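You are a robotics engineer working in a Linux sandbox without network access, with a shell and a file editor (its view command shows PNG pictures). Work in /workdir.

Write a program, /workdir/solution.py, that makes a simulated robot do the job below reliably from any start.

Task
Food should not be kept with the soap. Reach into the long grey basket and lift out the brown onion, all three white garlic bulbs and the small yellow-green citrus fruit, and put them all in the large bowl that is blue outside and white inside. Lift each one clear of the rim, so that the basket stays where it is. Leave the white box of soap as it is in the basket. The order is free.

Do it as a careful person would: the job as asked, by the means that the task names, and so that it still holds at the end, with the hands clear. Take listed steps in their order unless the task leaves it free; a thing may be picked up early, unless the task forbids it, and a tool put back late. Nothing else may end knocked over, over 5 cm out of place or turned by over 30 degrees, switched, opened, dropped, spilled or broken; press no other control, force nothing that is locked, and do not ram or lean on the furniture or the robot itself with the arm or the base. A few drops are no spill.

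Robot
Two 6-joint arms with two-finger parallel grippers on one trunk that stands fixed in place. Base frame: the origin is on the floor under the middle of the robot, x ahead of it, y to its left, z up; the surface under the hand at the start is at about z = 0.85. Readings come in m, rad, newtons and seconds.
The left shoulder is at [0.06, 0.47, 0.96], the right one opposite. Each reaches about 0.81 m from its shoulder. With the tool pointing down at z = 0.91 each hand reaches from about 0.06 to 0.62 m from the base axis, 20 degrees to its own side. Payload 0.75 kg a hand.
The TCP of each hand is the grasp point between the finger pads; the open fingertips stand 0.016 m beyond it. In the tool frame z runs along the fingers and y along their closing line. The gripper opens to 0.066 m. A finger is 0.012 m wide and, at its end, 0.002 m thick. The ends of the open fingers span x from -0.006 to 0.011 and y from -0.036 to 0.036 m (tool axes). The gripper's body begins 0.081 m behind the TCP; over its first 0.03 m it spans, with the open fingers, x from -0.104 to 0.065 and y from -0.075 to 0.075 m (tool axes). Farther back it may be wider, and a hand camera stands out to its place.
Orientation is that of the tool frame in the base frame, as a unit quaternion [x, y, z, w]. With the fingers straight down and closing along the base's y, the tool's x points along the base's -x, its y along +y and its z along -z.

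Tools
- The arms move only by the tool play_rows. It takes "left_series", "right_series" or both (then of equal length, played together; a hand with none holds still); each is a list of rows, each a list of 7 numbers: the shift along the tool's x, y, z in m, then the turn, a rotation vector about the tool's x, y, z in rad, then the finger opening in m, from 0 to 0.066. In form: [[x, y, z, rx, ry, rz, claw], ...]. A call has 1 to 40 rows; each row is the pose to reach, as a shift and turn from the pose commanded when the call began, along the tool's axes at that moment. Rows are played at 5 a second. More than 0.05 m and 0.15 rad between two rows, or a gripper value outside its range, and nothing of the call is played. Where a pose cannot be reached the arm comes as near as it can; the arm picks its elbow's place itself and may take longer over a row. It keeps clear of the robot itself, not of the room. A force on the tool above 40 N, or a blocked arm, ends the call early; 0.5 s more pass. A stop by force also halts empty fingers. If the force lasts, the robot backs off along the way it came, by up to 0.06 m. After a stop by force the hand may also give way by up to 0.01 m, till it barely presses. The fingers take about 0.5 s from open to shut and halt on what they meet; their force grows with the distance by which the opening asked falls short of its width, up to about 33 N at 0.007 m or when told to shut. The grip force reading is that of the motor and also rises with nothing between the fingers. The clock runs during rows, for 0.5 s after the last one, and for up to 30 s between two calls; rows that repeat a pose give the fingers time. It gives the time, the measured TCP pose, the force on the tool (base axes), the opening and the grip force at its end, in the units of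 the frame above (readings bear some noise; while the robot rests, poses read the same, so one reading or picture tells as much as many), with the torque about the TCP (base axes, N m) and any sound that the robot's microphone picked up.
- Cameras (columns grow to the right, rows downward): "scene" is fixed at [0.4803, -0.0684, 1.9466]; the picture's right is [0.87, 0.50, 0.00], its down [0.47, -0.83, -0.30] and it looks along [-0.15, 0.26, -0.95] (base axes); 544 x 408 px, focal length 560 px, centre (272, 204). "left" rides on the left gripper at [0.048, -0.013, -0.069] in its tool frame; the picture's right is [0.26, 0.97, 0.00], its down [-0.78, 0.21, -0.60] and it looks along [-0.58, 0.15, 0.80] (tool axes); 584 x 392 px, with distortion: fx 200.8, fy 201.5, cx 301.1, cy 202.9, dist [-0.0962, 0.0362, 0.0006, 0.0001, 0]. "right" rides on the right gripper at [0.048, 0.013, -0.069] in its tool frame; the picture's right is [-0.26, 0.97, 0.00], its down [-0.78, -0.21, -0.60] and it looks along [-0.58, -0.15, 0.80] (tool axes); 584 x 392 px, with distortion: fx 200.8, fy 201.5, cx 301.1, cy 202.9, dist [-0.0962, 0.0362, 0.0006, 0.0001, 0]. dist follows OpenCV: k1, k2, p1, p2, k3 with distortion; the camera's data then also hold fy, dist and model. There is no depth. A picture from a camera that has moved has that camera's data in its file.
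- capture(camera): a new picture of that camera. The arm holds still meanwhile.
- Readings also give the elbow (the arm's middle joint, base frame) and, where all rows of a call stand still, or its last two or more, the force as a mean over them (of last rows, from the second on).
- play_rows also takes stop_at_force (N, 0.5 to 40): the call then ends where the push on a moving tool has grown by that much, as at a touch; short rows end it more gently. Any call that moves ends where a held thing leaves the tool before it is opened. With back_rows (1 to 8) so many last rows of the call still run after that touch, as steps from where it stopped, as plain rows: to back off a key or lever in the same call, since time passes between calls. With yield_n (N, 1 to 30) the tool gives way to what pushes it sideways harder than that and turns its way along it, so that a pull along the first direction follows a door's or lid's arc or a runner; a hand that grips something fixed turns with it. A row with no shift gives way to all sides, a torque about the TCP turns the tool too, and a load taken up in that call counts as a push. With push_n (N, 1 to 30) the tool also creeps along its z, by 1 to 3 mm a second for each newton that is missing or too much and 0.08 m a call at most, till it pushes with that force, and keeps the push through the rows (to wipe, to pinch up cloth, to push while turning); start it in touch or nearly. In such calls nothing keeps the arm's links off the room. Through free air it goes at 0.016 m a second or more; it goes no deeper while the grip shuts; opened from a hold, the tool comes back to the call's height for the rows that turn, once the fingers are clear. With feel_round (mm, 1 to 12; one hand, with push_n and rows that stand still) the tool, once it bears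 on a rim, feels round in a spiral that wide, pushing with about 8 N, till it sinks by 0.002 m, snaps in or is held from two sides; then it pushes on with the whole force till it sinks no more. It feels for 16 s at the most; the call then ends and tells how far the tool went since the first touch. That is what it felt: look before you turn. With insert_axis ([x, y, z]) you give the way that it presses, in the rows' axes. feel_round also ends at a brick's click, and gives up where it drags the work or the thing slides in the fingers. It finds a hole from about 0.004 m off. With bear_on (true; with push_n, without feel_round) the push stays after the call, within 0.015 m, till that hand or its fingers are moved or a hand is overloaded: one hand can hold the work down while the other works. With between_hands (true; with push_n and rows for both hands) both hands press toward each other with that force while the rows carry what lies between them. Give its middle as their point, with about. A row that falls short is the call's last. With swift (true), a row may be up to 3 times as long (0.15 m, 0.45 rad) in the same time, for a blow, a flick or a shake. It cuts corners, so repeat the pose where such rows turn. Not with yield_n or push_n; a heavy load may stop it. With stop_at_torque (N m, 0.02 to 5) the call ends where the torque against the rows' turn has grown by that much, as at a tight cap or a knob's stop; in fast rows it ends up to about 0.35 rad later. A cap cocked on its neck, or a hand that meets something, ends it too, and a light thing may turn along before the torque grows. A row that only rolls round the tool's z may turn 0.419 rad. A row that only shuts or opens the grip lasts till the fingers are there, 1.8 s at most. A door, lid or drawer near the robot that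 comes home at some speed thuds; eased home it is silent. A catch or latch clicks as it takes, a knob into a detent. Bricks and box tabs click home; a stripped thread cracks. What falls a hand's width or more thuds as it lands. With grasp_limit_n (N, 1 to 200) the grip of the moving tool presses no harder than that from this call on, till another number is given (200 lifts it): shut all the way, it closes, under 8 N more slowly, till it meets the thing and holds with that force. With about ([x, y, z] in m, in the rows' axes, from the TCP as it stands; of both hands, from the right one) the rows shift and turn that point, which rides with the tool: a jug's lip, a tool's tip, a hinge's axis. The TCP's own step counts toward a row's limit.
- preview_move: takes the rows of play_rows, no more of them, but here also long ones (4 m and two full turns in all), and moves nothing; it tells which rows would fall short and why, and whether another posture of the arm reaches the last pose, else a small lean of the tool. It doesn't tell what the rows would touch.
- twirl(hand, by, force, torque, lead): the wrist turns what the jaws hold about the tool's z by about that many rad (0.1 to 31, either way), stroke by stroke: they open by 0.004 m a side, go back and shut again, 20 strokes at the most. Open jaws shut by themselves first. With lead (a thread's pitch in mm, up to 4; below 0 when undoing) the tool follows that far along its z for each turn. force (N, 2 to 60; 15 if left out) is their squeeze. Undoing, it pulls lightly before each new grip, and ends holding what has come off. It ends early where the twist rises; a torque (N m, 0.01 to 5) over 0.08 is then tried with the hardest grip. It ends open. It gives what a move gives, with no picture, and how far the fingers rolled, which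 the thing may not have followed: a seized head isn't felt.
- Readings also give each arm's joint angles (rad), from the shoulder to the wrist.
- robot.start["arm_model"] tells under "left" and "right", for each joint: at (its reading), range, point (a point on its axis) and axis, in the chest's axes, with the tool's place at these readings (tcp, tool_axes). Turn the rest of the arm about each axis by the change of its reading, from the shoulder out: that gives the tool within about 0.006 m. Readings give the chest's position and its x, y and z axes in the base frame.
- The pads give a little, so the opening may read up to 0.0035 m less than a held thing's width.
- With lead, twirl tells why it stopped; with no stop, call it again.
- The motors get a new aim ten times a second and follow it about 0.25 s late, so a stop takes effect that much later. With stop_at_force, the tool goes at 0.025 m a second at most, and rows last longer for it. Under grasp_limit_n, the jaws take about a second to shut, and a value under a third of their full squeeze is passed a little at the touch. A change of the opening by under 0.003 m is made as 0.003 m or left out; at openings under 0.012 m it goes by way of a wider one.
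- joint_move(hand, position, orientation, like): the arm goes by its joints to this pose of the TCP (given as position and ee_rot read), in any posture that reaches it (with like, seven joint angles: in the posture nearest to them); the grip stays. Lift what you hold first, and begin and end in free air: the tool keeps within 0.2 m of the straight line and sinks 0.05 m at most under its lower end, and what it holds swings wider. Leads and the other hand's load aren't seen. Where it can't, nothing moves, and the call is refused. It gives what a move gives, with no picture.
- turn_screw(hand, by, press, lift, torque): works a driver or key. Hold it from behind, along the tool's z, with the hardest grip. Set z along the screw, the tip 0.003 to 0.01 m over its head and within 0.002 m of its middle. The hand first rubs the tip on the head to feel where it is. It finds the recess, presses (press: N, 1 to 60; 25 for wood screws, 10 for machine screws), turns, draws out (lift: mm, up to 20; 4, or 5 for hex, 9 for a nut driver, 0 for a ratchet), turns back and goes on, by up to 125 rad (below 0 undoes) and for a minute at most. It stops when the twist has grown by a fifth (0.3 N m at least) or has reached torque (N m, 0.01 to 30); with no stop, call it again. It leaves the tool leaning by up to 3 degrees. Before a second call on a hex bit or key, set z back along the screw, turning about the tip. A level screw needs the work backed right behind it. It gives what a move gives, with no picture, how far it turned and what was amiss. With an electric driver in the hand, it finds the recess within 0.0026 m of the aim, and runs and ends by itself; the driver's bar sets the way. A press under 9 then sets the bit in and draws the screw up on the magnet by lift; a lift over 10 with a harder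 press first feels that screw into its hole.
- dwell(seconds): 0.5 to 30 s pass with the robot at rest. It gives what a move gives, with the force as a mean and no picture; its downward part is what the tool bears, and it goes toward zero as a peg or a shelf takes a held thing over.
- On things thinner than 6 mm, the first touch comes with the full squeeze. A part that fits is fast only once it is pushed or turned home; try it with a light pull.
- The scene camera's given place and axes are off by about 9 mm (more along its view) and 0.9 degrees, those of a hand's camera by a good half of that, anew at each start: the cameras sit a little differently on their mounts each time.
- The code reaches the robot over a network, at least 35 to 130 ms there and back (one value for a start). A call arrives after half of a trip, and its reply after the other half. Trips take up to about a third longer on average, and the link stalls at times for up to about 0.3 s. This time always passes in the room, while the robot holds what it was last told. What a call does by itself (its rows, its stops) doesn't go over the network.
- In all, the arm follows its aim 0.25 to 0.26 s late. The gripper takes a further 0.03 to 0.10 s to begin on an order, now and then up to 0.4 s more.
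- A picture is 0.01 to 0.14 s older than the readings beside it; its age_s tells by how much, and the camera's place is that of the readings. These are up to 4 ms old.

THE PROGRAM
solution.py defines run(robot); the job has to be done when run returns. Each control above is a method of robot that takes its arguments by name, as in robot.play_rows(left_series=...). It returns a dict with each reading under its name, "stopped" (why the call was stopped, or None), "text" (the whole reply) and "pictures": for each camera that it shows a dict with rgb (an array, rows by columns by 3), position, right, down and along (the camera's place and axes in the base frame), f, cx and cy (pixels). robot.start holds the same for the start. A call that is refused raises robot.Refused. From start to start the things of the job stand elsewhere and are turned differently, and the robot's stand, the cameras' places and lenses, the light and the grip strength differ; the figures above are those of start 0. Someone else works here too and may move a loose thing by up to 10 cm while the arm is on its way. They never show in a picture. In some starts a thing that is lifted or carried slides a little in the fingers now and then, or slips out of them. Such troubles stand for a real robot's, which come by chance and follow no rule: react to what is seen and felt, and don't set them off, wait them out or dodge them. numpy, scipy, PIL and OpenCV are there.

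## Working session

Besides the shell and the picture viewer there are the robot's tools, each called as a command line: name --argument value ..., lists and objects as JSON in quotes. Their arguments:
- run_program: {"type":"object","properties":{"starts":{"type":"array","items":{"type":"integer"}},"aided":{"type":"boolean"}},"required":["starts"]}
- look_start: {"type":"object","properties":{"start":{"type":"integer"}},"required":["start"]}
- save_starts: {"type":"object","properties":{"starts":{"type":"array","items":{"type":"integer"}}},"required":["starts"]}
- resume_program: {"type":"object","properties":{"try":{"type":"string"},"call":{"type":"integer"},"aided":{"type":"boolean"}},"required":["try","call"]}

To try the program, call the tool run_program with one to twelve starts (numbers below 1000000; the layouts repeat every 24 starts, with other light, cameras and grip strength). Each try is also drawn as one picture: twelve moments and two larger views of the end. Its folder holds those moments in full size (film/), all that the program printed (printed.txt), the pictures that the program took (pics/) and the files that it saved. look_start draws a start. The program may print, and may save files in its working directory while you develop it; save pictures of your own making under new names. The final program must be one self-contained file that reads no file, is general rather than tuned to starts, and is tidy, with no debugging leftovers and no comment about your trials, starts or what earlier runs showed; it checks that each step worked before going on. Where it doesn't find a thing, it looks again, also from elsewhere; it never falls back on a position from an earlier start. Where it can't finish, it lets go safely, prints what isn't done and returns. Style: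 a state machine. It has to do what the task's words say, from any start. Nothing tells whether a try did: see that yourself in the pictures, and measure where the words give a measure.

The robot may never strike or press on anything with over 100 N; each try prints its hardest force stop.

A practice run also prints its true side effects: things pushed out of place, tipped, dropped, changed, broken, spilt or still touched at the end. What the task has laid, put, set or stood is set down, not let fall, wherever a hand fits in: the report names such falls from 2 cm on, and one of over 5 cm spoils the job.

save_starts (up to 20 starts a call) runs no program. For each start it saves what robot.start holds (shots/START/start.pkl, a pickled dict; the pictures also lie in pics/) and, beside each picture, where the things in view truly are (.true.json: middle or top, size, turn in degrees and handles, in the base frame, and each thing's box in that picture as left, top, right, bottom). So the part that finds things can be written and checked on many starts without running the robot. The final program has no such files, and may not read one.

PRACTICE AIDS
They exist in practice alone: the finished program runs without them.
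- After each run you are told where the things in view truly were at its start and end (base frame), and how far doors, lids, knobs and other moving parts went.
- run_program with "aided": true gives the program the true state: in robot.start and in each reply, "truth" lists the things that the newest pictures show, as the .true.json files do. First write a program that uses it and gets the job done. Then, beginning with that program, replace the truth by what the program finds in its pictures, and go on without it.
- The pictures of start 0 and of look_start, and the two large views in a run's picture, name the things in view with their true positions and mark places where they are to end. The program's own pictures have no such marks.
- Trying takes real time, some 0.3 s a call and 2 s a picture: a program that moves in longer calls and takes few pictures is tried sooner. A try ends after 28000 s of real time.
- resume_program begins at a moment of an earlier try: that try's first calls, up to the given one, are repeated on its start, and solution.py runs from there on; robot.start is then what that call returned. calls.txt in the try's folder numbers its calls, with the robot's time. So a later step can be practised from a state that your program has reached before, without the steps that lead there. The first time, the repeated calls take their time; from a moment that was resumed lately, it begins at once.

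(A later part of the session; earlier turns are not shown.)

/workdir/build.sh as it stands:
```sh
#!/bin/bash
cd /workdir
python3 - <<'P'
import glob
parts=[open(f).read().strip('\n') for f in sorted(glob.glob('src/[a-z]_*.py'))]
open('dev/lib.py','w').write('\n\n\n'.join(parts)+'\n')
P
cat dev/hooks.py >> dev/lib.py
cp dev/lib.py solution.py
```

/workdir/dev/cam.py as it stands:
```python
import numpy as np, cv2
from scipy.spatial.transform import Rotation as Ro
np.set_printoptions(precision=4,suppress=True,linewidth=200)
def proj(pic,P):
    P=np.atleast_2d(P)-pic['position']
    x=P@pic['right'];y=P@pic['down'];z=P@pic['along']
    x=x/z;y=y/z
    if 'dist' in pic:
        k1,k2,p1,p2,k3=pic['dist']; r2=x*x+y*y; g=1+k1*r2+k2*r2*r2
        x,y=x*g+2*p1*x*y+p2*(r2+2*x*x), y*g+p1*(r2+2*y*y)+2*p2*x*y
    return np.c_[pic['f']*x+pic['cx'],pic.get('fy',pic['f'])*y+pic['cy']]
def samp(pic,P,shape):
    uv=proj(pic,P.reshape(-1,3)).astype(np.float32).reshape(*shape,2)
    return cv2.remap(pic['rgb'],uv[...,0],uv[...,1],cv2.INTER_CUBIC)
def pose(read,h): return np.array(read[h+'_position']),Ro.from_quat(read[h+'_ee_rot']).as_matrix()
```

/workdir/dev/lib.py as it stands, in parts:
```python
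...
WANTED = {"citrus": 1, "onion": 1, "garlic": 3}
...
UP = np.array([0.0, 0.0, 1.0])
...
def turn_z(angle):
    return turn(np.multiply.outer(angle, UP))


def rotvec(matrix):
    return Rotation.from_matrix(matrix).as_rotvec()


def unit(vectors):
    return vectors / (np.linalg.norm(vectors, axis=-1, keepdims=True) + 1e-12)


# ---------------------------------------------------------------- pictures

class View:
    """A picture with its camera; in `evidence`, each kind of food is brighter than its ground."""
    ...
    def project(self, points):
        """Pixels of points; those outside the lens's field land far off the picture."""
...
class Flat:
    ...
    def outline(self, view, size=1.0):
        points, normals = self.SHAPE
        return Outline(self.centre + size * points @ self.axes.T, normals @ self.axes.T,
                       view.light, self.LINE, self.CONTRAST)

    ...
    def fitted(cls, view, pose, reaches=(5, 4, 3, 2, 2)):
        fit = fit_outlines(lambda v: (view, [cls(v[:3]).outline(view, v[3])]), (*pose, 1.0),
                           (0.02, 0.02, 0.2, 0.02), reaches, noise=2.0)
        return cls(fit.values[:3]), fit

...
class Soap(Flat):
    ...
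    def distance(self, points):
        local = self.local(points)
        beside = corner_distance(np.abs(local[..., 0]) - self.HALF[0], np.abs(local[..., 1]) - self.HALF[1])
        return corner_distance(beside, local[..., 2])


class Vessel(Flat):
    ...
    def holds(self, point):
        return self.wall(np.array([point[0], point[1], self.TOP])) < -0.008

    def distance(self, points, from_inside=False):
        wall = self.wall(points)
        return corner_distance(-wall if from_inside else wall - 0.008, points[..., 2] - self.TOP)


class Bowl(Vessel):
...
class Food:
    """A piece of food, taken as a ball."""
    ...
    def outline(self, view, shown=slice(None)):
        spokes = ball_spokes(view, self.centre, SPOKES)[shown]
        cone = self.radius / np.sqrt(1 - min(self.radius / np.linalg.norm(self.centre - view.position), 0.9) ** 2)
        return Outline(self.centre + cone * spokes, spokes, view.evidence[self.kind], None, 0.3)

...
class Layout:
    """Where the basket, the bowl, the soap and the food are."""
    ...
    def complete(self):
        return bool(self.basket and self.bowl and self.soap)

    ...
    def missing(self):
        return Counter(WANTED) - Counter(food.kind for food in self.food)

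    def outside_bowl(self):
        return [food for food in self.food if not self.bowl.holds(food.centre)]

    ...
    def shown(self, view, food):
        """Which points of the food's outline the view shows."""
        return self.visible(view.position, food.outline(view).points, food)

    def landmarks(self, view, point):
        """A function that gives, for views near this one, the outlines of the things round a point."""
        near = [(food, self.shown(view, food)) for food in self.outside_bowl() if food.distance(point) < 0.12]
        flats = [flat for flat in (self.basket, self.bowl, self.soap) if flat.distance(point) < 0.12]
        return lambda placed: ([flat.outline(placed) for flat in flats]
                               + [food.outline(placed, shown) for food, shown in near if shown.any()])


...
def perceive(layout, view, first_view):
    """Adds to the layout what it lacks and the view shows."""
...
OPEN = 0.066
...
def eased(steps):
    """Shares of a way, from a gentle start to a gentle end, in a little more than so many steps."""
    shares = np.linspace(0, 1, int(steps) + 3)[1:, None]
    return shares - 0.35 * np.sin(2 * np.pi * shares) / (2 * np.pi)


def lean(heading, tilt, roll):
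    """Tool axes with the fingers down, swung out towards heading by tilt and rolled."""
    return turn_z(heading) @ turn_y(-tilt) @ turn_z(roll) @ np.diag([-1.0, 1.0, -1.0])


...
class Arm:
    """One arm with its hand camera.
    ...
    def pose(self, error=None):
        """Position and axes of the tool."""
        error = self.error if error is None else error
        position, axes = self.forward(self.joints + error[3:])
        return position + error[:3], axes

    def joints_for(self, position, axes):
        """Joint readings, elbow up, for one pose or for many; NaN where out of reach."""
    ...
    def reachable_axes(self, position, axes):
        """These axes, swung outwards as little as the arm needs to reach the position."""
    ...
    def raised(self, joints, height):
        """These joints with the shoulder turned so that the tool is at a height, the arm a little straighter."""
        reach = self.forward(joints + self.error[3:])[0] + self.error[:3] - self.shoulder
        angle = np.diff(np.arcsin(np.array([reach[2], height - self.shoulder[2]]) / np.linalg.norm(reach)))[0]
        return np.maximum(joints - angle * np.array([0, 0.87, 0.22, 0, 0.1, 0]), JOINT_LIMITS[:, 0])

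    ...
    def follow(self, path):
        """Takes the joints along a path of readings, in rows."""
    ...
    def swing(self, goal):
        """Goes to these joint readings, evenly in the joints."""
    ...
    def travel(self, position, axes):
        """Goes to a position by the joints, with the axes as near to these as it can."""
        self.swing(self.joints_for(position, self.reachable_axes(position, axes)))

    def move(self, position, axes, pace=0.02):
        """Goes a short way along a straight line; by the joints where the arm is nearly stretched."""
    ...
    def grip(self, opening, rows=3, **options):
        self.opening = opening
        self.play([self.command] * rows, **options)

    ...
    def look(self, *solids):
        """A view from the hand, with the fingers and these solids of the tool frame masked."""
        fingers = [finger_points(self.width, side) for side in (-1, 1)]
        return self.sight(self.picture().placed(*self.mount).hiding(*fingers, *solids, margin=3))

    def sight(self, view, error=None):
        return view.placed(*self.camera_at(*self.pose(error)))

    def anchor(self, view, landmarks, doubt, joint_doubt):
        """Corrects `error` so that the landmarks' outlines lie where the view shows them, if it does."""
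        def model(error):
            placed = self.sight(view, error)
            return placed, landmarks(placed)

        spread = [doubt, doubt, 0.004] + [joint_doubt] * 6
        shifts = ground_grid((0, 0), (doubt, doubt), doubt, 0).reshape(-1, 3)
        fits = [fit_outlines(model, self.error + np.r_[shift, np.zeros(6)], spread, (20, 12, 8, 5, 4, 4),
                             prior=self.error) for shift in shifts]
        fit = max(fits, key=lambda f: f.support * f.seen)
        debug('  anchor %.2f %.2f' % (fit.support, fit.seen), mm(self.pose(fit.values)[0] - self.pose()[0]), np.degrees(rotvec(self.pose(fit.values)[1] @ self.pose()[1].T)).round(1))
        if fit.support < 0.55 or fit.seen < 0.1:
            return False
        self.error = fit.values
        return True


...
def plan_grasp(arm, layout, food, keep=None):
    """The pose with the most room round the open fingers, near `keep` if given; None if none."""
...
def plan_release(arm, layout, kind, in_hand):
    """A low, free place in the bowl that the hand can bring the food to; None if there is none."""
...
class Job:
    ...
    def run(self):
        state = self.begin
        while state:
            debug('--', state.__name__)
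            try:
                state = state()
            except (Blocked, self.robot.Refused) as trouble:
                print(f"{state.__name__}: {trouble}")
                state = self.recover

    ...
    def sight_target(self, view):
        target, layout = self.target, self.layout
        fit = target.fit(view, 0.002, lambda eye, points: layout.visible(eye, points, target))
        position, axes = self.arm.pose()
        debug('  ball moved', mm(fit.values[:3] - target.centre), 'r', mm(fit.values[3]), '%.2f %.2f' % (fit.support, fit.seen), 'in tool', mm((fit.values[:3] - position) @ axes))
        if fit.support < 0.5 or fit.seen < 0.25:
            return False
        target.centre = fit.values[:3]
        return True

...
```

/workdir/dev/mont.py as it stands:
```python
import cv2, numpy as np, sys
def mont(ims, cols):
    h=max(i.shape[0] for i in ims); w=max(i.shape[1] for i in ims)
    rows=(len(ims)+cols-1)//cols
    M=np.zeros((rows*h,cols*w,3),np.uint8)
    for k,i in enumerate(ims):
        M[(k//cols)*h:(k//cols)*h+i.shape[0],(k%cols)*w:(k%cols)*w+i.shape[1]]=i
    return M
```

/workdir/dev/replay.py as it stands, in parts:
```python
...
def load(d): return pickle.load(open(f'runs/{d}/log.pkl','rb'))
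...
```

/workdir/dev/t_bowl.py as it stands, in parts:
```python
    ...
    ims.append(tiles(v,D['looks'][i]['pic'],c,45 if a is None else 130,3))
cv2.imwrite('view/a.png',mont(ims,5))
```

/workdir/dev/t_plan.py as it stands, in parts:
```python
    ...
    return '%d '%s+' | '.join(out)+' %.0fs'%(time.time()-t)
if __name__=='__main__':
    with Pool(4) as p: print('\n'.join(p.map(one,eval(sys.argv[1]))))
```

```bash
cd /workdir; cat > src/f_job.py <<'E'
# ---------------------------------------------------------------- the job

ORDER = ("citrus", "garlic", "onion")
CARRY_Z = 1.02
HOVER = 0.1
GRIP_FORCE = 15
MAX_ROUNDS = 20


class Job:
    """The state machine: each state is a method that returns the next one, or None at the end."""

    def __init__(self, robot):
        self.robot = robot
        self.arms = [Arm(robot, side) for side in ("left", "right")]
        self.arm = self.arms[0]
        self.first_view = View(robot.start["pictures"]["scene"])
        self.layout = Layout()
        self.target = self.grasp = self.in_hand = self.picked_at = None
        self.rounds = 0
        self.tried = []

    def run(self):
        state = self.begin
        while state:
            debug('--', state.__name__)
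            try:
                state = state()
            except (Blocked, self.robot.Refused) as trouble:
                print(f"{state.__name__}: {trouble}")
                debug('  TROUBLE', trouble)
                self.rounds += 1
                if state == self.give_up:
                    return
                state = self.withdraw if self.rounds < MAX_ROUNDS else self.give_up

    # ---- helpers

    def scene(self):
        return View(self.robot.capture(camera="scene")["pictures"]["scene"])

    def holding(self):
        return self.arm.opening == 0 and self.arm.width > 0.8 * self.target.radius

    def park(self, arm, place=(0.28, 0.42, 1.13)):
        place = np.multiply(place, [1, arm.sign, 1])
        arm.travel(place, lean(arm.heading(place), 0.1, 0.0))

    def rise(self):
        """Takes the hand up out of whatever it is in."""
        arm = self.arm
        position, axes = arm.pose()
        if position[2] > CARRY_Z - 0.02:
            return
        if not self.layout.bowl.holds(position):
            for height in np.arange(position[2] + 0.035, CARRY_Z - 0.03, 0.035):
                position[2] = height
                arm.move(position, arm.reachable_axes(position, axes), pace=0.015)
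        arm.swing(arm.raised(arm.joints, CARRY_Z))

    def go_over_bowl(self):
        arm, bowl = self.arm, self.layout.bowl
        heading = arm.heading(bowl.centre)
        place = np.r_[bowl.centre[:2], CARRY_Z] - 0.09 * turn_z(heading)[:, 0]
        arm.travel(place, lean(heading, 0.3, 0.0))

    def anchor(self, view, landmarks):
        """Ties the hand to the landmarks, first near where it believes itself, then more widely."""
        return any(self.arm.anchor(view, landmarks, *doubts) for doubts in ((0.008, 0.012), (0.025, 0.03)))

    def stand_off(self, back):
        return self.target.centre - (self.grasp.short + back) * self.grasp.axes[:, 2]

    def sight_target(self, view, doubt):
        """Updates the target from a view; False if the view shows that it is not there."""
        target = self.target
        fit = target.fit(view, doubt, 0.002, self.layout.shown(view, target))
        debug('  ball moved', mm(fit.values[:3] - target.centre), 'r', mm(fit.values[3]), '%.2f %.2f' % (fit.support, fit.seen), 'in tool', mm((fit.values[:3] - self.arm.pose()[0]) @ self.arm.pose()[1]))
        if fit.seen < 0.35:
            return True
        if fit.support > 0.5:
            target.centre = fit.values[:3]
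        return fit.support > 0.5

    # ---- states

    def begin(self):
        for arm in self.arms:
            self.park(arm)
        return self.survey

    def survey(self):
        """Finds everything anew in a picture of the scene."""
        self.rounds += 1
        if self.rounds > MAX_ROUNDS:
            return self.give_up
        self.layout = Layout(food=[Food(self.target.kind, self.arm.pose()[0])] if self.holding() else [])
        perceive(self.layout, self.scene(), self.first_view)
        return self.decide() or self.search

    def decide(self):
        """The state that the layout calls for; None while too little has been found."""
        layout = self.layout
        if not layout.complete():
            return None
        if self.holding():
            del layout.food[0]
            return self.carry
        if layout.outside_bowl():
            return self.choose
        return None if layout.missing() else self.finish

    def search(self):
        """Looks again with the arms elsewhere, then with a hand's camera from over the counter."""
        for arm in self.arms:
            self.park(arm, (0.2, 0.62, 1.15))
        perceive(self.layout, self.scene(), self.first_view)
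        state = self.decide()
        for arm in self.arms:
            for place in ((0.5, 0.22, 1.12), (0.3, 0.15, 1.12), (0.45, 0.5, 1.12)):
                if not state:
                    self.park(arm, place)
                    perceive(self.layout, arm.look(), self.first_view)
                    state = self.decide()
            self.park(arm)
        return state or self.give_up

    def choose(self):
        """Picks the next food, the least tried first, and the arm that can best move it."""
        def rank(food):
            return sum(food.distance(place) < 0 for place in self.tried), ORDER.index(food.kind), food.centre[1]

        for food in sorted(self.layout.outside_bowl(), key=rank):
            options = []
            for arm in self.arms:
                grasp = plan_grasp(arm, self.layout, food)
                release = grasp and plan_release(arm, self.layout, food.kind, grasp.short * UP)
                if release:
                    options.append((grasp.score + 0.3 * release.score, arm, grasp))
            if options:
                _, self.arm, self.grasp = max(options, key=lambda option: option[0])
                self.target = food
                self.tried.append(food.centre)
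                debug(self.arm.side, food.kind, 'clear', mm(self.grasp.clearance))
                return self.hover if self.arm.calibrated else self.calibrate
        return self.give_up

    def calibrate(self):
        """Finds the camera's place on the hand, and the hand's place in the scene, over the bowl."""
        arm, bowl = self.arm, self.layout.bowl
        heading = arm.heading(bowl.centre)
        arm.grip(OPEN)
        self.go_over_bowl()
        arm.travel(bowl.centre + turn_z(heading) @ [-0.11, 0.0, 0.055], lean(heading, 0.44, 0.0))
        arm.calibrate()
        if not arm.anchor(arm.look(), lambda view: [bowl.outline(view)], 0.025, 0.035):
            return self.withdraw
        self.go_over_bowl()
        return self.hover

    def hover(self):
        """Looks at the target from a hand's breadth away and settles the grasp."""
        arm, layout, target = self.arm, self.layout, self.target
        above = self.stand_off(HOVER)
        arm.travel(np.r_[above[:2], CARRY_Z + 0.01], self.grasp.axes)
        arm.opening = self.grasp.opening
        arm.grip(self.grasp.opening)
        arm.move(above, arm.reachable_axes(above, self.grasp.axes))
        view = arm.look()
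        if not self.anchor(view, layout.landmarks(arm.sight(view), target.centre)):
            return self.withdraw
        if not self.sight_target(arm.sight(view), 0.004):
            return self.withdraw
        self.grasp = plan_grasp(arm, layout, target, keep=self.grasp.axes)
        debug('  clear', self.grasp and (mm(self.grasp.clearance), 'short', mm(self.grasp.short), 'turn', np.degrees(rotvec(self.grasp.axes @ arm.pose()[1].T)).round()))
        return self.descend if self.grasp else self.withdraw

    def descend(self):
        """Brings the open fingers round the target in stages, looking after each."""
        arm, target, axes = self.arm, self.target, self.grasp.axes
        above = target.radius + 0.019 - self.grasp.short
        for back in (0.055, above, 0.0) if above < 0.04 else (above + 0.003, 0.0):
            for _ in range(3):
                arm.move(self.stand_off(back), axes, pace=0.012)
                if not self.sight_target(arm.look(), 0.003):
                    return self.withdraw
                miss = (self.stand_off(back) - arm.pose()[0]) @ axes
                debug('  miss', mm(miss))
                if back > 0.05 or np.linalg.norm(miss * [0.6, 1.0, 0.0 if back else 0.5]) < 0.0035:
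                    break
                arm.move(self.stand_off(back + 0.025), axes)
            else:
                return self.withdraw
        return self.close

    def close(self):
        arm = self.arm
        arm.grip(0.0, rows=6, grasp_limit_n=GRIP_FORCE)
        debug('  width', mm(arm.width))
        if not 1.4 < arm.width / self.target.radius < 2.4:
            arm.grip(self.grasp.opening)
            return self.withdraw
        position, axes = self.picked_at = arm.pose()
        self.in_hand = (self.target.centre - position) @ axes * [1, 0, 1]
        self.layout.food.remove(self.target)
        return self.lift

    def lift(self):
        self.rise()
        debug('  width', mm(self.arm.width))
        return self.carry if self.holding() else self.withdraw

    def carry(self):
        """Takes the food over the bowl and ties the hand to the bowl's rim."""
        arm, bowl = self.arm, self.layout.bowl
        self.go_over_bowl()
        held = self.in_hand + 1.3 * self.target.radius * unit(np.array(list(np.ndindex(4, 4, 4))) - 1.5)
        view = arm.look(held)
        if not self.holding() or not self.anchor(view, lambda placed: [bowl.outline(placed)]):
            return self.withdraw
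        return self.set_down

    def set_down(self):
        """Lowers the food to a free place in the bowl and lets go of it there."""
        arm, bowl = self.arm, self.layout.bowl
        release = plan_release(arm, self.layout, self.target.kind, self.in_hand)
        if not release:
            return self.give_up
        debug('  release', mm(release.centre - bowl.centre), 'clear', mm(release.clearance), 'fall', mm(release.fall), 'tilt', round(np.degrees(np.arccos(-release.axes[2, 2]))))
        goal = arm.joints_for(release.position, release.axes)
        arm.swing(arm.raised(goal, CARRY_Z))
        found, fit = Bowl.fitted(self.scene(), bowl.pose)
        debug('  bowl', mm(found.centre - bowl.centre), '%.2f' % fit.support)
        if fit.support < 0.35 or np.linalg.norm(found.centre - bowl.centre) > 0.005:
            return self.withdraw
        arm.swing(arm.raised(goal, release.position[2] + 0.03))
        arm.follow(arm.joints + eased(3) * (goal - arm.joints))
        debug('  at', mm(arm.pose()[0] - release.position), mm(arm.width), arm.look() and '')
        arm.grip(min(OPEN, arm.width + 0.012), rows=4)
        return self.withdraw

    def withdraw(self):
        if self.arm.opening == 0 and not self.holding():
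            self.arm.grip(0.03)
        self.rise()
        self.park(self.arm)
        return self.survey

    def finish(self):
        print("Done: the onion, the three garlic bulbs and the citrus fruit are in the bowl.")

    def give_up(self):
        """Says what is not done, puts back what the hand holds and takes the hand clear."""
        arm, layout = self.arm, self.layout
        done = Counter(food.kind for food in layout.food if layout.bowl and layout.bowl.holds(food.centre))
        print("Not done; not seen in the bowl:", ", ".join((Counter(WANTED) - done).elements()))
        if self.holding():
            position, axes = self.picked_at
            self.rise()
            arm.travel(np.r_[position[:2], CARRY_Z], axes)
            for height in (0.04, 0.002):
                arm.move(position + height * UP, axes, pace=0.012)
            arm.grip(self.grasp.opening)
        self.rise()
        self.park(arm)


def run(robot):
    Job(robot).run()
E
cat > dev/hooks.py <<'E'


# ---- development hooks
import pickle
LOG, MOVES, LOOKS = [], [], []


def debug(*parts):
    LOG.append(' '.join(str(p) for p in parts))


def mm(values):
    return np.round(np.asarray(values, float) * 1000, 1).tolist()


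def plain(thing):
    if thing is None: return None
    if isinstance(thing, Food): return (thing.kind, thing.centre.copy())
    return thing.pose.copy()


def run(robot):
    job = Job(robot)

    def state():
        return [l for l in LOG if l.startswith('--')][-1][3:]

    class Spy:
        def __getattr__(self, name):
            call = getattr(robot, name)
            if name not in ('play_rows', 'joint_move'): return call
            def logged(**k):
                reply = call(**k)
                MOVES.append(dict(name=name, state=state(), line=len(LOG), stopped=reply['stopped'], truth=reply.get('truth'),
                                  **{n: v for n, v in reply.items() if n.startswith(('left_', 'right_', 'time'))}, text=reply['text']))
                return reply
            return logged

        def capture(self, camera):
            reply = robot.capture(camera=camera); L = job.layout
            arm = next((a for a in job.arms if a.side == camera), None)
            LOOKS.append(dict(camera=camera, pic=reply['pictures'][camera], state=state(), truth=reply.get('truth'),
                              arm=arm and dict(joints=arm.joints.copy(), width=arm.width, error=arm.error.copy(), mount=arm.mount),
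                              target=plain(job.target), layout=L and (plain(L.basket), plain(L.bowl), plain(L.soap), [plain(f) for f in L.food])))
            debug('  [look %d]' % (len(LOOKS) - 1))
            return reply
    job.robot = Spy()
    for a in job.arms: a.robot = job.robot
    try:
        job.run()
    finally:
        open('debug.txt', 'w').write('\n'.join(LOG) + '\n')
        pickle.dump(dict(start=robot.start, moves=MOVES, looks=LOOKS), open('log.pkl', 'wb'))
E
./build.sh; cat > dev/t_scene.py <<'E'
import sys,time; sys.path.insert(0,'dev')
from lib import *
import lib,pickle,json
from multiprocessing import Pool
def one(s):
    st=pickle.load(open(f'shots/{s}/start.pkl','rb')); v=View(st['pictures']['scene']); L=Layout(); lib.LOG.clear(); t=time.time()
    perceive(L,v,v)
    return '%d %s %s %s %.1fs'%(s,L.complete(),dict(L.missing()),' '.join(l.split()[0][0]+l.split()[-1] for l in lib.LOG),time.time()-t)
with Pool(2) as p: print(' | '.join(p.map(one,range(40))))
E
python3 dev/t_scene.py
```

```text
0 True {} c0.99 o0.86 g1.00 g1.00 g0.98 1.2s | 1 True {} c0.98 o0.90 g1.00 g1.00 g0.98 1.3s | 2 True {} c1.00 o0.87 g1.00 g1.00 g0.97 1.3s | 3 True {} c1.00 o0.88 g1.00 g1.00 g0.96 1.1s | 4 True {} c0.98 o0.93 g1.00 g0.98 g0.94 1.2s | 5 True {} c0.79 o0.91 g0.98 g0.92 g0.90 1.1s | 6 True {} c0.97 o0.89 g1.00 g0.99 g0.91 1.2s | 7 True {} c0.99 o0.96 g1.00 g1.00 g1.00 1.3s | 8 True {} c0.98 o0.88 g1.00 g1.00 g0.98 1.1s | 9 True {} c1.00 o0.88 g1.00 g1.00 g0.99 1.2s | 10 True {} c0.87 o0.85 g1.00 g0.99 g0.90 1.2s | 11 True {} c0.97 o0.89 g1.00 g1.00 g0.97 1.1s | 12 True {} c0.97 o0.88 g1.00 g1.00 g0.99 1.2s | 13 True {} c0.92 o0.91 g1.00 g1.00 g0.95 1.3s | 14 True {} c0.98 o0.85 g1.00 g1.00 g0.93 1.2s | 15 True {} c0.97 o0.90 g0.99 g0.95 g0.85 1.2s | 16 True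 {} c1.00 o0.91 g1.00 g1.00 g1.00 1.2s | 17 True {} c0.98 o0.85 g0.99 g0.97 g0.90 1.1s | 18 False {'citrus': 1, 'onion': 1, 'garlic': 3}  1.1s | 19 True {} c0.97 o0.83 g0.93 g0.92 g0.80 1.3s | 20 True {} c0.95 o0.92 g1.00 g1.00 g1.00 1.2s | 21 True {} c0.94 o0.90 g1.00 g0.98 g0.87 1.1s | 22 True {} c0.95 o0.91 g1.00 g0.97 g0.94 1.1s | 23 True {} c0.99 o0.89 g1.00 g1.00 g1.00 1.2s | 24 True {} c0.95 o0.91 g1.00 g0.99 g0.93 1.5s | 25 True {} c0.98 o0.86 g1.00 g0.99 g0.93 1.3s | 26 True {} c0.96 o0.88 g1.00 g1.00 g0.95 1.2s | 27 True {} c1.00 o0.84 g1.00 g1.00 g1.00 1.3s | 28 True {} c0.95 o0.83 g1.00 g1.00 g0.98 1.2s | 29 True {} c0.95 o0.96 g1.00 g0.96 g0.94 1.5s | 30 True {} c0.97 o0.84 g1.00 g0.99 g0.97 1.0s | 31 True {} c0.99 o0.96 g1.00 g1.00 g1.00 1.1s | 32 True {} c0.99 o0.83 g1.00 g0.99 g0.96 1.0s | 33 True {} c0.99 o0.81 g0.99 g0.95 g0.89 1.6s | 34 True {} c0.98 o0.95 g1.00 g0.99 g0.99 1.4s | 35 True {} c1.00 o0.82 g1.00 g0.98 g0.98 1.1s | 36 True {} c0.97 o0.89 g1.00 g1.00 g0.99 1.0s | 37 True {} c1.00 o0.83 g1.00 g0.98 g0.92 1.1s | 38 True {} c0.98 o0.94 g1.00 g0.98 g0.94 1.5s | 39 True {} c0.99 o0.86 g1.00 g0.99 g0.96 1.1s
```

run_program --starts '[2,11,20]' --aided true

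```text
start 2: the program ran to its end; ended at 307 s after 242 calls; force stops 0; side effects: none; picture: runs/012_start2/film.png
truly, at the start (base frame, m): onion middle [0.39, 0.053, 0.88], turned -93.0 degrees; serving bowl top [0.618, 0.086, 0.858], turned -12.0 degrees; garlic bulb middle [0.363, 0.28, 0.869], turned 1.0 degrees; garlic bulb middle [0.355, 0.209, 0.87], turned -92.0 degrees; garlic bulb middle [0.414, 0.238, 0.871], turned -40.0 degrees; calamansi middle [0.406, 0.12, 0.867], turned -90.0 degrees; grey basket middle [0.384, 0.15, 0.885], turned -90.0 degrees; laundry soap box middle [0.349, 0.11, 0.884], turned -90.0 degrees
truly, at the end (base frame, m): onion middle [0.574, 0.094, 0.882], turned -158.0 degrees; serving bowl top [0.618, 0.086, 0.858], turned -12.0 degrees; garlic bulb middle [0.633, 0.043, 0.874], turned 78.0 degrees; garlic bulb middle [0.656, 0.098, 0.874], turned -123.0 degrees; garlic bulb middle [0.627, 0.125, 0.877], turned -13.0 degrees; calamansi middle [0.658, 0.066, 0.871], turned -123.0 degrees; grey basket middle [0.384, 0.15, 0.885], turned -90.0 degrees; laundry soap box middle [0.349, 0.11, 0.884], turned -90.0 degrees
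Not done; not seen in the bowl: garlic, garlic

start 11: the program ran to its end; ended at 167 s after 151 calls; force stops 10, the hardest at 40 N; side effects: onion was let fall 4 cm into its place; garlic bulb was let fall 3 cm into its place; garlic bulb was let fall 4 cm into its place; garlic bulb was let fall 4 cm into its place; picture: runs/012_start11/film.png
truly, at the start (base frame, m): onion middle [0.476, 0.003, 0.88], turned -93.0 degrees; serving bowl top [0.713, 0.117, 0.858], turned -97.0 degrees; garlic bulb middle [0.449, 0.23, 0.869], turned 1.0 degrees; garlic bulb middle [0.441, 0.159, 0.87], turned -92.0 degrees; garlic bulb middle [0.5, 0.188, 0.871], turned -40.0 degrees; calamansi middle [0.492, 0.07, 0.867], turned -90.0 degrees; grey basket middle [0.47, 0.1, 0.885], turned -90.0 degrees; laundry soap box middle [0.435, 0.06, 0.884], turned -90.0 degrees
truly, at the end (base frame, m): onion middle [0.675, 0.135, 0.878], turned -167.0 degrees; serving bowl top [0.713, 0.117, 0.858], turned -98.0 degrees; garlic bulb middle [0.756, 0.128, 0.877], turned -115.0 degrees; garlic bulb middle [0.725, 0.075, 0.877], turned -146.0 degrees; garlic bulb middle [0.712, 0.163, 0.871], turned 117.0 degrees; calamansi middle [0.747, 0.098, 0.871], turned -83.0 degrees; grey basket middle [0.47, 0.094, 0.885], turned -90.0 degrees
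truly, parts that move: food waste caddy lid turns from 0 (shut) to 108 (open) degrees: -0 at the start, -0 to -0 on the way, -0 at the end; right pan cupboard door turns from 0 (shut) to 90 (open) degrees: 0 at the start, 0 to 0 on the way, 0 at the end; food waste caddy handle turns from -94 (shut) to 94 (open) degrees: -94 at the start, -94 to -94 on the way, -94 at the end; left pan cupboard door turns from 0 (shut) to 90 (open) degrees: 0 at the start, 0 to 0 on the way, 0 at the end
withdraw: stopped (left hand): the force on the tool passed its limit at 40 N (the readings are from after the stop); the commanded pose is now the measured one
withdraw: stopped (left hand): the force on the tool passed its limit at 40 N (the readings are from after the stop); the commanded pose is now the measured one
withdraw: stopped (left hand): the force on the tool passed its limit at 40 N (the readings are from after the stop); the commanded pose is now the measured one
withdraw: stopped (left hand): the force on the tool passed its limit at 40 N (the readings are from after the stop); the commanded pose is now the measured one
withdraw: stopped (left hand): the force on the tool passed its limit at 40 N (the readings are from after the stop); the commanded pose is now the measured one
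withdraw: stopped (left hand): the force on the tool passed its limit at 40 N (the readings are from after the stop); the commanded pose is now the measured one
set_down: stopped in row 1 (left hand): the force on the tool passed its limit at 40 N (the readings are from after the stop); the commanded pose is now the measured one
withdraw: stopped (left hand): the force on the tool passed its limit at 40 N (the readings are from after the stop); the commanded pose is now the measured one
hover: stopped (left hand): the force on the tool passed its limit at 40 N (the readings are from after the stop); the commanded pose is now the measured one
withdraw: stopped (left hand): the force on the tool passed its limit at 40 N (the readings are from after the stop); the commanded pose is now the measured one
Done: the onion, the three garlic bulbs and the citrus fruit are in the bowl.

start 20: the program ran to its end; ended at 166 s after 144 calls; force stops 1, the hardest at 40 N; side effects: none; picture: runs/012_start20/film.png
truly, at the start (base frame, m): onion middle [0.336, -0.088, 0.88], turned -93.0 degrees; serving bowl top [0.583, 0.008, 0.858], turned -104.0 degrees; garlic bulb middle [0.309, 0.139, 0.869], turned 1.0 degrees; garlic bulb middle [0.301, 0.068, 0.87], turned -92.0 degrees; garlic bulb middle [0.36, 0.097, 0.871], turned -40.0 degrees; calamansi middle [0.352, -0.021, 0.867], turned -90.0 degrees; grey basket middle [0.33, 0.009, 0.885], turned -90.0 degrees; laundry soap box middle [0.295, -0.031, 0.884], turned -90.0 degrees; serving bowl middle [0.583, 0.008, 0.9], turned -104.0 degrees
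truly, at the end (base frame, m): onion middle [0.586, 0.026, 0.877], turned -33.0 degrees; serving bowl top [0.583, 0.008, 0.858], turned -105.0 degrees; garlic bulb middle [0.571, -0.012, 0.875], turned -115.0 degrees; garlic bulb middle [0.593, -0.04, 0.876], turned -145.0 degrees; garlic bulb middle [0.62, -0.009, 0.875], turned -97.0 degrees; calamansi middle [0.629, 0.025, 0.872], turned 1.0 degrees; grey basket middle [0.329, 0.009, 0.885], turned -90.0 degrees
truly, parts that move: right pan cupboard door turns from 0 (shut) to 90 (open) degrees: 0 at the start, 0 to 0 on the way, 0 at the end
withdraw: stopped (right hand): the force on the tool passed its limit at 40 N (the readings are from after the stop); the commanded pose is now the measured one
Done: the onion, the three garlic bulbs and the citrus fruit are in the bowl.
```

```bash
cd /workdir; grep -v "^  \[look\|^-- \(survey\|choose\|close\|lift\|carry\)\|ball moved" runs/012_start11/debug.txt | cut -c1-130 | sed 's/ (left hand).*//' | tr '\n' ';' | sed 's/;-- withdraw/\n-- withdraw/g' | cut -c1-1300
```

```text
-- begin;   citrus [474.0, 68.4, 867.0] 0.97;   onion [456.3, 2.4, 879.2] 0.84;   garlic [431.4, 227.3, 871.6] 1.00;   garlic [422.6, 161.2, 871.6] 1.00;   garlic [479.5, 188.4, 871.6] 0.97;left citrus clear 11.0;-- calibrate;calibrate [-1.0, 5.2, -8.5, -3.6, -1.4, 2.2] 0.85;  anchor 0.79 0.46 [0.3, 16.5, -18.6] [2.7 1.8 0.2];-- hover;  anchor 0.73 0.74 [-19.9, -12.1, 16.1] [-1.4  1.3  3.7];  clear (9.0, 'short', 8.0, 'turn', array([ 3., -5., -3.]));-- descend;  miss [2.5, 2.4, 1.2];  miss [-3.0, -3.2, -2.8];  miss [-0.5, 0.0, 0.7];  miss [-0.9, -0.6, -0.6];  width 26.8;  width 26.8;  anchor 0.80 0.53 [0.5, -0.4, 1.3] [-0.5  0.   0.1];-- set_down;  release [21.0, -14.0, -61.5] clear 3.9 fall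 15.0 tilt 54;  bowl [0.0, -0.5, 0.0] 0.85;  at [-1.4, -0.4, -5.2] 26.8 
-- withdraw;  TROUBLE stopped
-- withdraw;  TROUBLE stopped
-- withdraw;   onion [456.2, 3.5, 879.2] 0.83;   garlic [423.1, 159.5, 871.6] 1.00;   garlic [432.0, 225.5, 871.6] 1.00;   garlic [480.0, 186.6, 871.6] 0.96;   citrus [725.7, 100.5, 872.5] 0.92;left garlic clear 8.2;-- hover;  anchor 0.81 0.70 [1.8, 1.3, -1.7] [-0.4  0.2  1.4];  clear (8.3, 'short', 3.9, 'turn', array([-0., -1., -1.]));-- descend;  miss [1.4, -0.9, 2.1];  miss [0.4, 0.0, -2.0];  miss [0.5, 1.4, 1.4];  width 38.7;  width 38.5;  anchor 0.94 0.43 [-6.4, -0.1, -17.9] [ 0.7  1.7 -0.1];-- set_down;  release [7.0, -21.0, -47.3] clear 5.3 fall 24.2 tilt 55;  bowl [0.1, -0.5, 0.0] 0.87;  at [-1.1, 0.0, -5.1] 37.4 
-- withdraw;  TROUBLE stopped
-- withdraw;  TROUBLE stopped
-- withdraw;   onion [456.2, 3.5, 879.2] 0.83;   garlic [431.9, 225.5, 871.6] 1.00;   garlic [479.9, 186.5, 871.6] 0.94;   citrus [729.7, 102.5, 872.5] 0.83;   garlic [713.7, 72.5, 881.5] 0.99;left garlic clear 8.2;-- hover;  anchor 0.73 0.52 [8.3, -1.5, 14.8] [-0.9 -1.6 -0.6];  clear (9.5, 'short', 2.1, 'turn', array([0., 0., 1.]));-- descend;  miss [-0.4, -0.2, -16.0];  miss [-0.2, -0.2, -7.0];  miss [0.0, 0.5, -0.6];  width 40.3;  width 40.3;  anchor 0.94 0.42 [-4.9, 1.7, -15.4] [0.5 1.5 0. ];-- set_down;  release [21.0, 7.0, -48.3] clear 4.3 fall 23.2 tilt 54;  bowl [0.2, -0.3, 0.0] 0.86;  at [1.4, 1.0, 1.9] 40.3 
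-- withdraw;  TROUBLE stopped
-- withdraw;  TROUBLE stopped
-- withdraw;   onion [456.0, 0.5, 879.2] 0.83;   garlic [432.4, 222.6, 871.6] 1.00;   citrus [729.7, 98.5, 872.8] 0.64;   garlic [689.7, 160.5, 880.2] 1.00;   garlic [713.7, 72.5, 881.5] 0.99;left garlic clear 6.4;-- hover;  anchor 0.91 0.42 [9.5, -4.1, 9.2] [-0.7 -1.1  0.1];  clear (6.7, 'short', 8.6, 'turn', array([ 0., -0., -0.]));-- descend;  miss [0.4, 0.4, 1.0];  miss [0.4, -0.4, 0.4];  miss [0.2, -0.6, 0.7];  width 39.8;  width 39.8;  anchor 0.93 0.47 [-4.5, 1.4, 0.2] [-0.1 -0.  -0. ];-- set_down;  release [28.0, 14.0, -54.8] clear 4.4 fall 16.7 tilt 51;  bowl [0.1, -0.3, 0.0] 0.89;  at [0.6, 0.6, 2.4] 38.3 ;  TROUBLE stopped in row 1
-- withdraw;  TROUBLE stopped
-- withdraw;   onion [456.0, 0.4, 879.2] 0.83;   garlic [120.0, 600.0, 867.6] 0.64;   citrus [729.7, 98.5, 872.8] 0.66;   garlic [689.7, 160.5, 880.2] 1.00;   garlic [713.7, 72.5, 881.5] 1.00;left garlic clear 366.1;-- hover;  TROUBLE stopped
-- withdraw;   onion [456.0, 0.5, 879.2] 0.82;   citrus [729.6, 98.5, 872.8] 0.66;   garlic [689.6, 160.5, 880.2] 1.00;   garlic [707.6, 70.5, 881.5] 1.00;   garlic [729.6, 122.5, 877.5] 1.00;left onion clear 11.3;-- hover;  anchor 0.91 0.53 [0.7, 0.7, 1.4] [0.1 0.2 0.3];  clear (12.9, 'short', 1.0, 'turn', array([-1., -1., -1.]));-- descend;  miss [-1.4, -0.2, 4.0];  miss [0.4, -1.8, -1.0];  width 54.4;  width 54.2;  anchor 0.92 0.46 [-1.2, -2.2, -0.9] [-0.1  0.  -0.1];-- set_down;  release [0.0, -7.0, -36.0] clear 4.9 fall 27.0 tilt 53;  bowl [0.1, 0.2, 0.0] 0.90;  at [-1.7, 2.0, -3.7] 54.4 
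-- withdraw;  TROUBLE stopped
-- withdraw;   citrus [729.6, 98.5, 872.8] 0.72;   onion [653.6, 130.5, 889.3] 1.00;   garlic [689.6, 158.5, 879.4] 1.00;   garlic [707.6, 70.5, 881.5] 1.00;   garlic [733.6, 122.5, 878.1] 1.00;-- finish;
```

```bash
cd /workdir; cat > dev/stops.py <<'E'
import pickle,sys,numpy as np
np.set_printoptions(precision=3,suppress=True,linewidth=200)
for d in sys.argv[1:]:
    D=pickle.load(open(f'runs/{d}/log.pkl','rb')); M=D['moves']
    for i,m in enumerate(M):
        if m['stopped']:
            s='left' if 'left' in m['stopped'] else 'right'
            for k in (i-1,i):
                n=M[k]; print(d[4:] if k<i else '   stop',k,n['name'][:4],n['state'],np.delete(n[s+'_joint angles'],2),np.array(n[s+'_position']),np.array(n[s+'_ft_force']),'%.1f'%n['time_s'],m['stopped'][:30] if k==i else '')
E
python3 dev/stops.py 012_start11 012_start20
```

```text
start11 23 play set_down [0.503 1.176 0.45  0.054 0.552 0.183] [0.727 0.098 0.889] [ 7.4 -4.3  3.8] 32.6 
   stop 24 join withdraw [0.501 1.147 0.412 0.058 0.536 0.178] [0.733 0.094 0.934] [14.3 -7.8  1.1] 33.8 stopped (left hand): the force
start11 24 join withdraw [0.501 1.147 0.412 0.058 0.536 0.178] [0.733 0.094 0.934] [14.3 -7.8  1.1] 33.8 
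   stop 25 join withdraw [0.501 1.117 0.391 0.059 0.513 0.176] [0.737 0.093 0.97 ] [ 8.5 -4.6  2. ] 35.0 stopped (left hand): the force
start11 43 play set_down [0.503 1.112 0.497 0.209 0.529 0.119] [0.719 0.084 0.922] [13.1 -6.7  2.9] 65.8 
   stop 44 join withdraw [0.503 1.096 0.492 0.213 0.51  0.11 ] [0.722 0.083 0.942] [-17.6   8.4  -2.5] 66.9 stopped (left hand): the force
start11 44 join withdraw [0.503 1.096 0.492 0.213 0.51  0.11 ] [0.722 0.083 0.942] [-17.6   8.4  -2.5] 66.9 
   stop 45 join withdraw [0.503 1.084 0.478 0.218 0.496 0.101] [0.725 0.082 0.96 ] [ 20.4 -10.3   1.3] 68.0 stopped (left hand): the force
start11 63 play set_down [ 0.517  1.112  0.483 -0.185  0.531 -0.058] [0.735 0.109 0.929] [-11.7   7.5   3.4] 97.2 
   stop 64 join withdraw [ 0.517  1.096  0.464 -0.185  0.52  -0.063] [0.737 0.106 0.952] [10.6 -6.7  1.6] 98.3 stopped (left hand): the force
start11 64 join withdraw [ 0.517  1.096  0.464 -0.185  0.52  -0.063] [0.737 0.106 0.952] [10.6 -6.7  1.6] 98.3 
   stop 65 join withdraw [ 0.517  1.072  0.443 -0.183  0.508 -0.068] [0.739 0.105 0.983] [14.4 -9.5  1.9] 99.5 stopped (left hand): the force
start11 82 play set_down [ 0.525  1.157  0.401 -0.276  0.668 -0.054] [0.732 0.119 0.913] [-30.7  18.7   4.6] 128.9 
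   stop 83 play set_down [ 0.525  1.155  0.386 -0.276  0.675 -0.059] [0.733 0.119 0.92 ] [ 4.6 -2.8  0.1] 129.9 stopped in row 1 (left hand): 
start11 83 play set_down [ 0.525  1.155  0.386 -0.276  0.675 -0.059] [0.733 0.119 0.92 ] [ 4.6 -2.8  0.1] 129.9 
   stop 84 join withdraw [ 0.525  1.112  0.337 -0.265  0.677 -0.066] [0.736 0.116 0.975] [ 2.5 -1.7  5.3] 131.1 stopped (left hand): the force
start11 86 join withdraw [ 0.201 -0.466  1.74  -0.033  1.67  -0.115] [0.301 0.428 1.147] [10.2 -2.5  6.8] 134.4 
   stop 87 join hover [-0.576 -0.555  2.044  0.016  1.611 -0.136] [0.23  0.576 1.071] [-1.  -4.  -2.2] 138.1 stopped (left hand): the force
start11 103 play set_down [ 0.506  1.023  0.656  0.093  0.503 -0.141] [0.711 0.099 0.919] [-14.7   7.5   1.8] 162.2 
   stop 104 join withdraw [ 0.506  0.99   0.616  0.098  0.487 -0.148] [0.717 0.095 0.965] [ 7.3 -3.9  0.1] 163.4 stopped (left hand): the force
start20 21 play set_down [ 0.787  1.18   0.459 -0.18   0.614  0.021] [0.606 0.05  0.874] [-20.3 -21.4   0.5] 34.6 
   stop 22 join withdraw [ 0.789  1.145  0.435 -0.197  0.586  0.035] [0.614 0.056 0.918] [6.7 5.2 0.2] 35.9 stopped (right hand): the forc
```

```bash
cd /workdir; cat dev/truepose.py | head -40; python3 - <<'E'
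import pickle
D=pickle.load(open('runs/012_start11/log.pkl','rb'))
print([(i,l['camera'][0],l['state']) for i,l in enumerate(D['looks'])][:24])
E
cat > dev/replay.py <<'E'
import sys,types,pickle; sys.path.insert(0,'dev')
from lib import *
import lib
from mont import mont
_C={}
def load(d):
    if d not in _C: _C[d]=pickle.load(open(f'runs/{d}/log.pkl','rb'))
    return _C[d]
def layout_of(l):
    b,w,s,f=l['layout']; m=lambda C,p:None if p is None else C(p); return Layout(m(Basket,b),m(Bowl,w),m(Soap,s),[Food(*x) for x in f])
def view_of(D,i,after=False):
    l=D['looks'][i]
    if l['camera']=='scene': return None,View(l['pic'])
    a=Arm(types.SimpleNamespace(start=D['start'],capture=lambda camera:{'pictures':{camera:l['pic']}}),l['camera'])
    for k,v in l['arm'].items(): setattr(a,k,v)
    if after:
        n=next((m for m in D['looks'][i+1:] if m['camera']==l['camera']),None)
        if n: a.error,a.mount=n['arm']['error'],n['arm']['mount']
    return a,a.look()
def draw(im,v,P,col=(0,0,255)):
    for p in v.project(P): cv2.circle(im,tuple(np.round(p).astype(int)),1,col,-1)
def overlay(D,i,gamma=.7):
    l=D['looks'][i]; a,v=view_of(D,i,True); im=np.ascontiguousarray((255*(np.asarray(l['pic']['rgb'])[...,::-1]/255)**gamma).astype(np.uint8))
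    if l['camera']=='scene' and l['state']=='survey' and i+1<len(D['looks']): l=dict(l,layout=D['looks'][i+1]['layout'])
    if l['layout']:
        L=layout_of(l)
        for T in(L.basket,L.bowl,L.soap):
            if T: draw(im,v,T.outline(v).points)
        for f in L.food: draw(im,v,f.outline(v).points[::2],(0,255,0))
    cv2.putText(im,'%d %s'%(i,l['state']),(4,16),0,.55,(0,255,255),1); return im
if __name__=='__main__':
    ims=[]
    for arg in sys.argv[2:]:
        d,idx=arg.split(':'); D=load(d); ims+=[overlay(D,int(i)) for i in idx.split(',')]
    cv2.imwrite('view/a.png',mont(ims,int(sys.argv[1])))
E
python3 dev/replay.py 3 012_start11:2,3,8,12,16,18
```

```text
from cam import *
from scipy.optimize import least_squares
def moved(pic,d):
    R=Ro.from_rotvec(d[3:]).as_matrix(); o=dict(pic)
    o['position']=pic['position']+d[:3]
    for k in('right','down','along'): o[k]=R@pic[k]
    return o
n=300;i=np.arange(n)+.5;ph=np.arccos(1-2*i/n);th=np.pi*(1+5**.5)*i
SP=np.c_[np.cos(th)*np.sin(ph),np.sin(th)*np.sin(ph),np.cos(ph)]
def shape(o):
    c=np.array(o['centre']);s=np.array(o['size'])/2;n=o['name']
    if 'soap' in n:
        return c+np.array([[a,b,d] for a in(-1,1) for b in(-1,1) for d in(-1,1)])*s@Ro.from_euler('z',o['yaw'],degrees=True).as_matrix().T
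    if n in('onion','calamansi','garlic bulb'): return c+SP*s[0]*0.95
    if n=='serving bowl':
        a=np.linspace(0,6.283,90); return np.concatenate([c+np.c_[r*np.cos(a),r*np.sin(a),0*a+z] for r,z in((0.124,0.049),(0.05,-0.05))])
def truepose(pic,truth,verbose=False):
    obs=[]
    for o in truth:
        if 'box' in o and 'centre' in o and shape(o) is not None:
            b=np.array(o['box'],float)
            ok=np.array([b[0]>0,b[1]>0,b[2]<584,b[3]<392])&(b[2]>0)&(b[3]>0)&(b[0]<584)&(b[1]<392)&(np.abs(b).max()<700)
            if 'bowl' in o['name']: ok[1]=False
            obs.append((shape(o),b,ok,1 if o['name'] in('laundry soap box','serving bowl') else .5))
    def res(d):
        p=moved(pic,d);r=[d[:3]/0.03,d[3:]/0.2]
        for P,b,ok,w in obs:
            uv=proj(p,P);r.append(w*(np.r_[uv.min(0),uv.max(0)]-b)[ok])
        return np.concatenate(r)
    s=least_squares(res,np.zeros(6),loss='soft_l1',x_scale=0.01)
    return s.x,np.sqrt(np.mean(s.fun**2)),len(s.fun)-6
[(0, 's', 'survey'), (1, 'l', 'calibrate'), (2, 'l', 'calibrate'), (3, 'l', 'hover'), (4, 'l', 'descend'), (5, 'l', 'descend'), (6, 'l', 'descend'), (7, 'l', 'descend'), (8, 'l', 'carry'), (9, 's', 'set_down'), (10, 'l', 'set_down'), (11, 's', 'survey'), (12, 'l', 'hover'), (13, 'l', 'descend'), (14, 'l', 'descend'), (15, 'l', 'descend'), (16, 'l', 'carry'), (17, 's', 'set_down'), (18, 'l', 'set_down'), (19, 's', 'survey'), (20, 'l', 'hover'), (21, 'l', 'descend'), (22, 'l', 'descend'), (23, 'l', 'descend')]
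```

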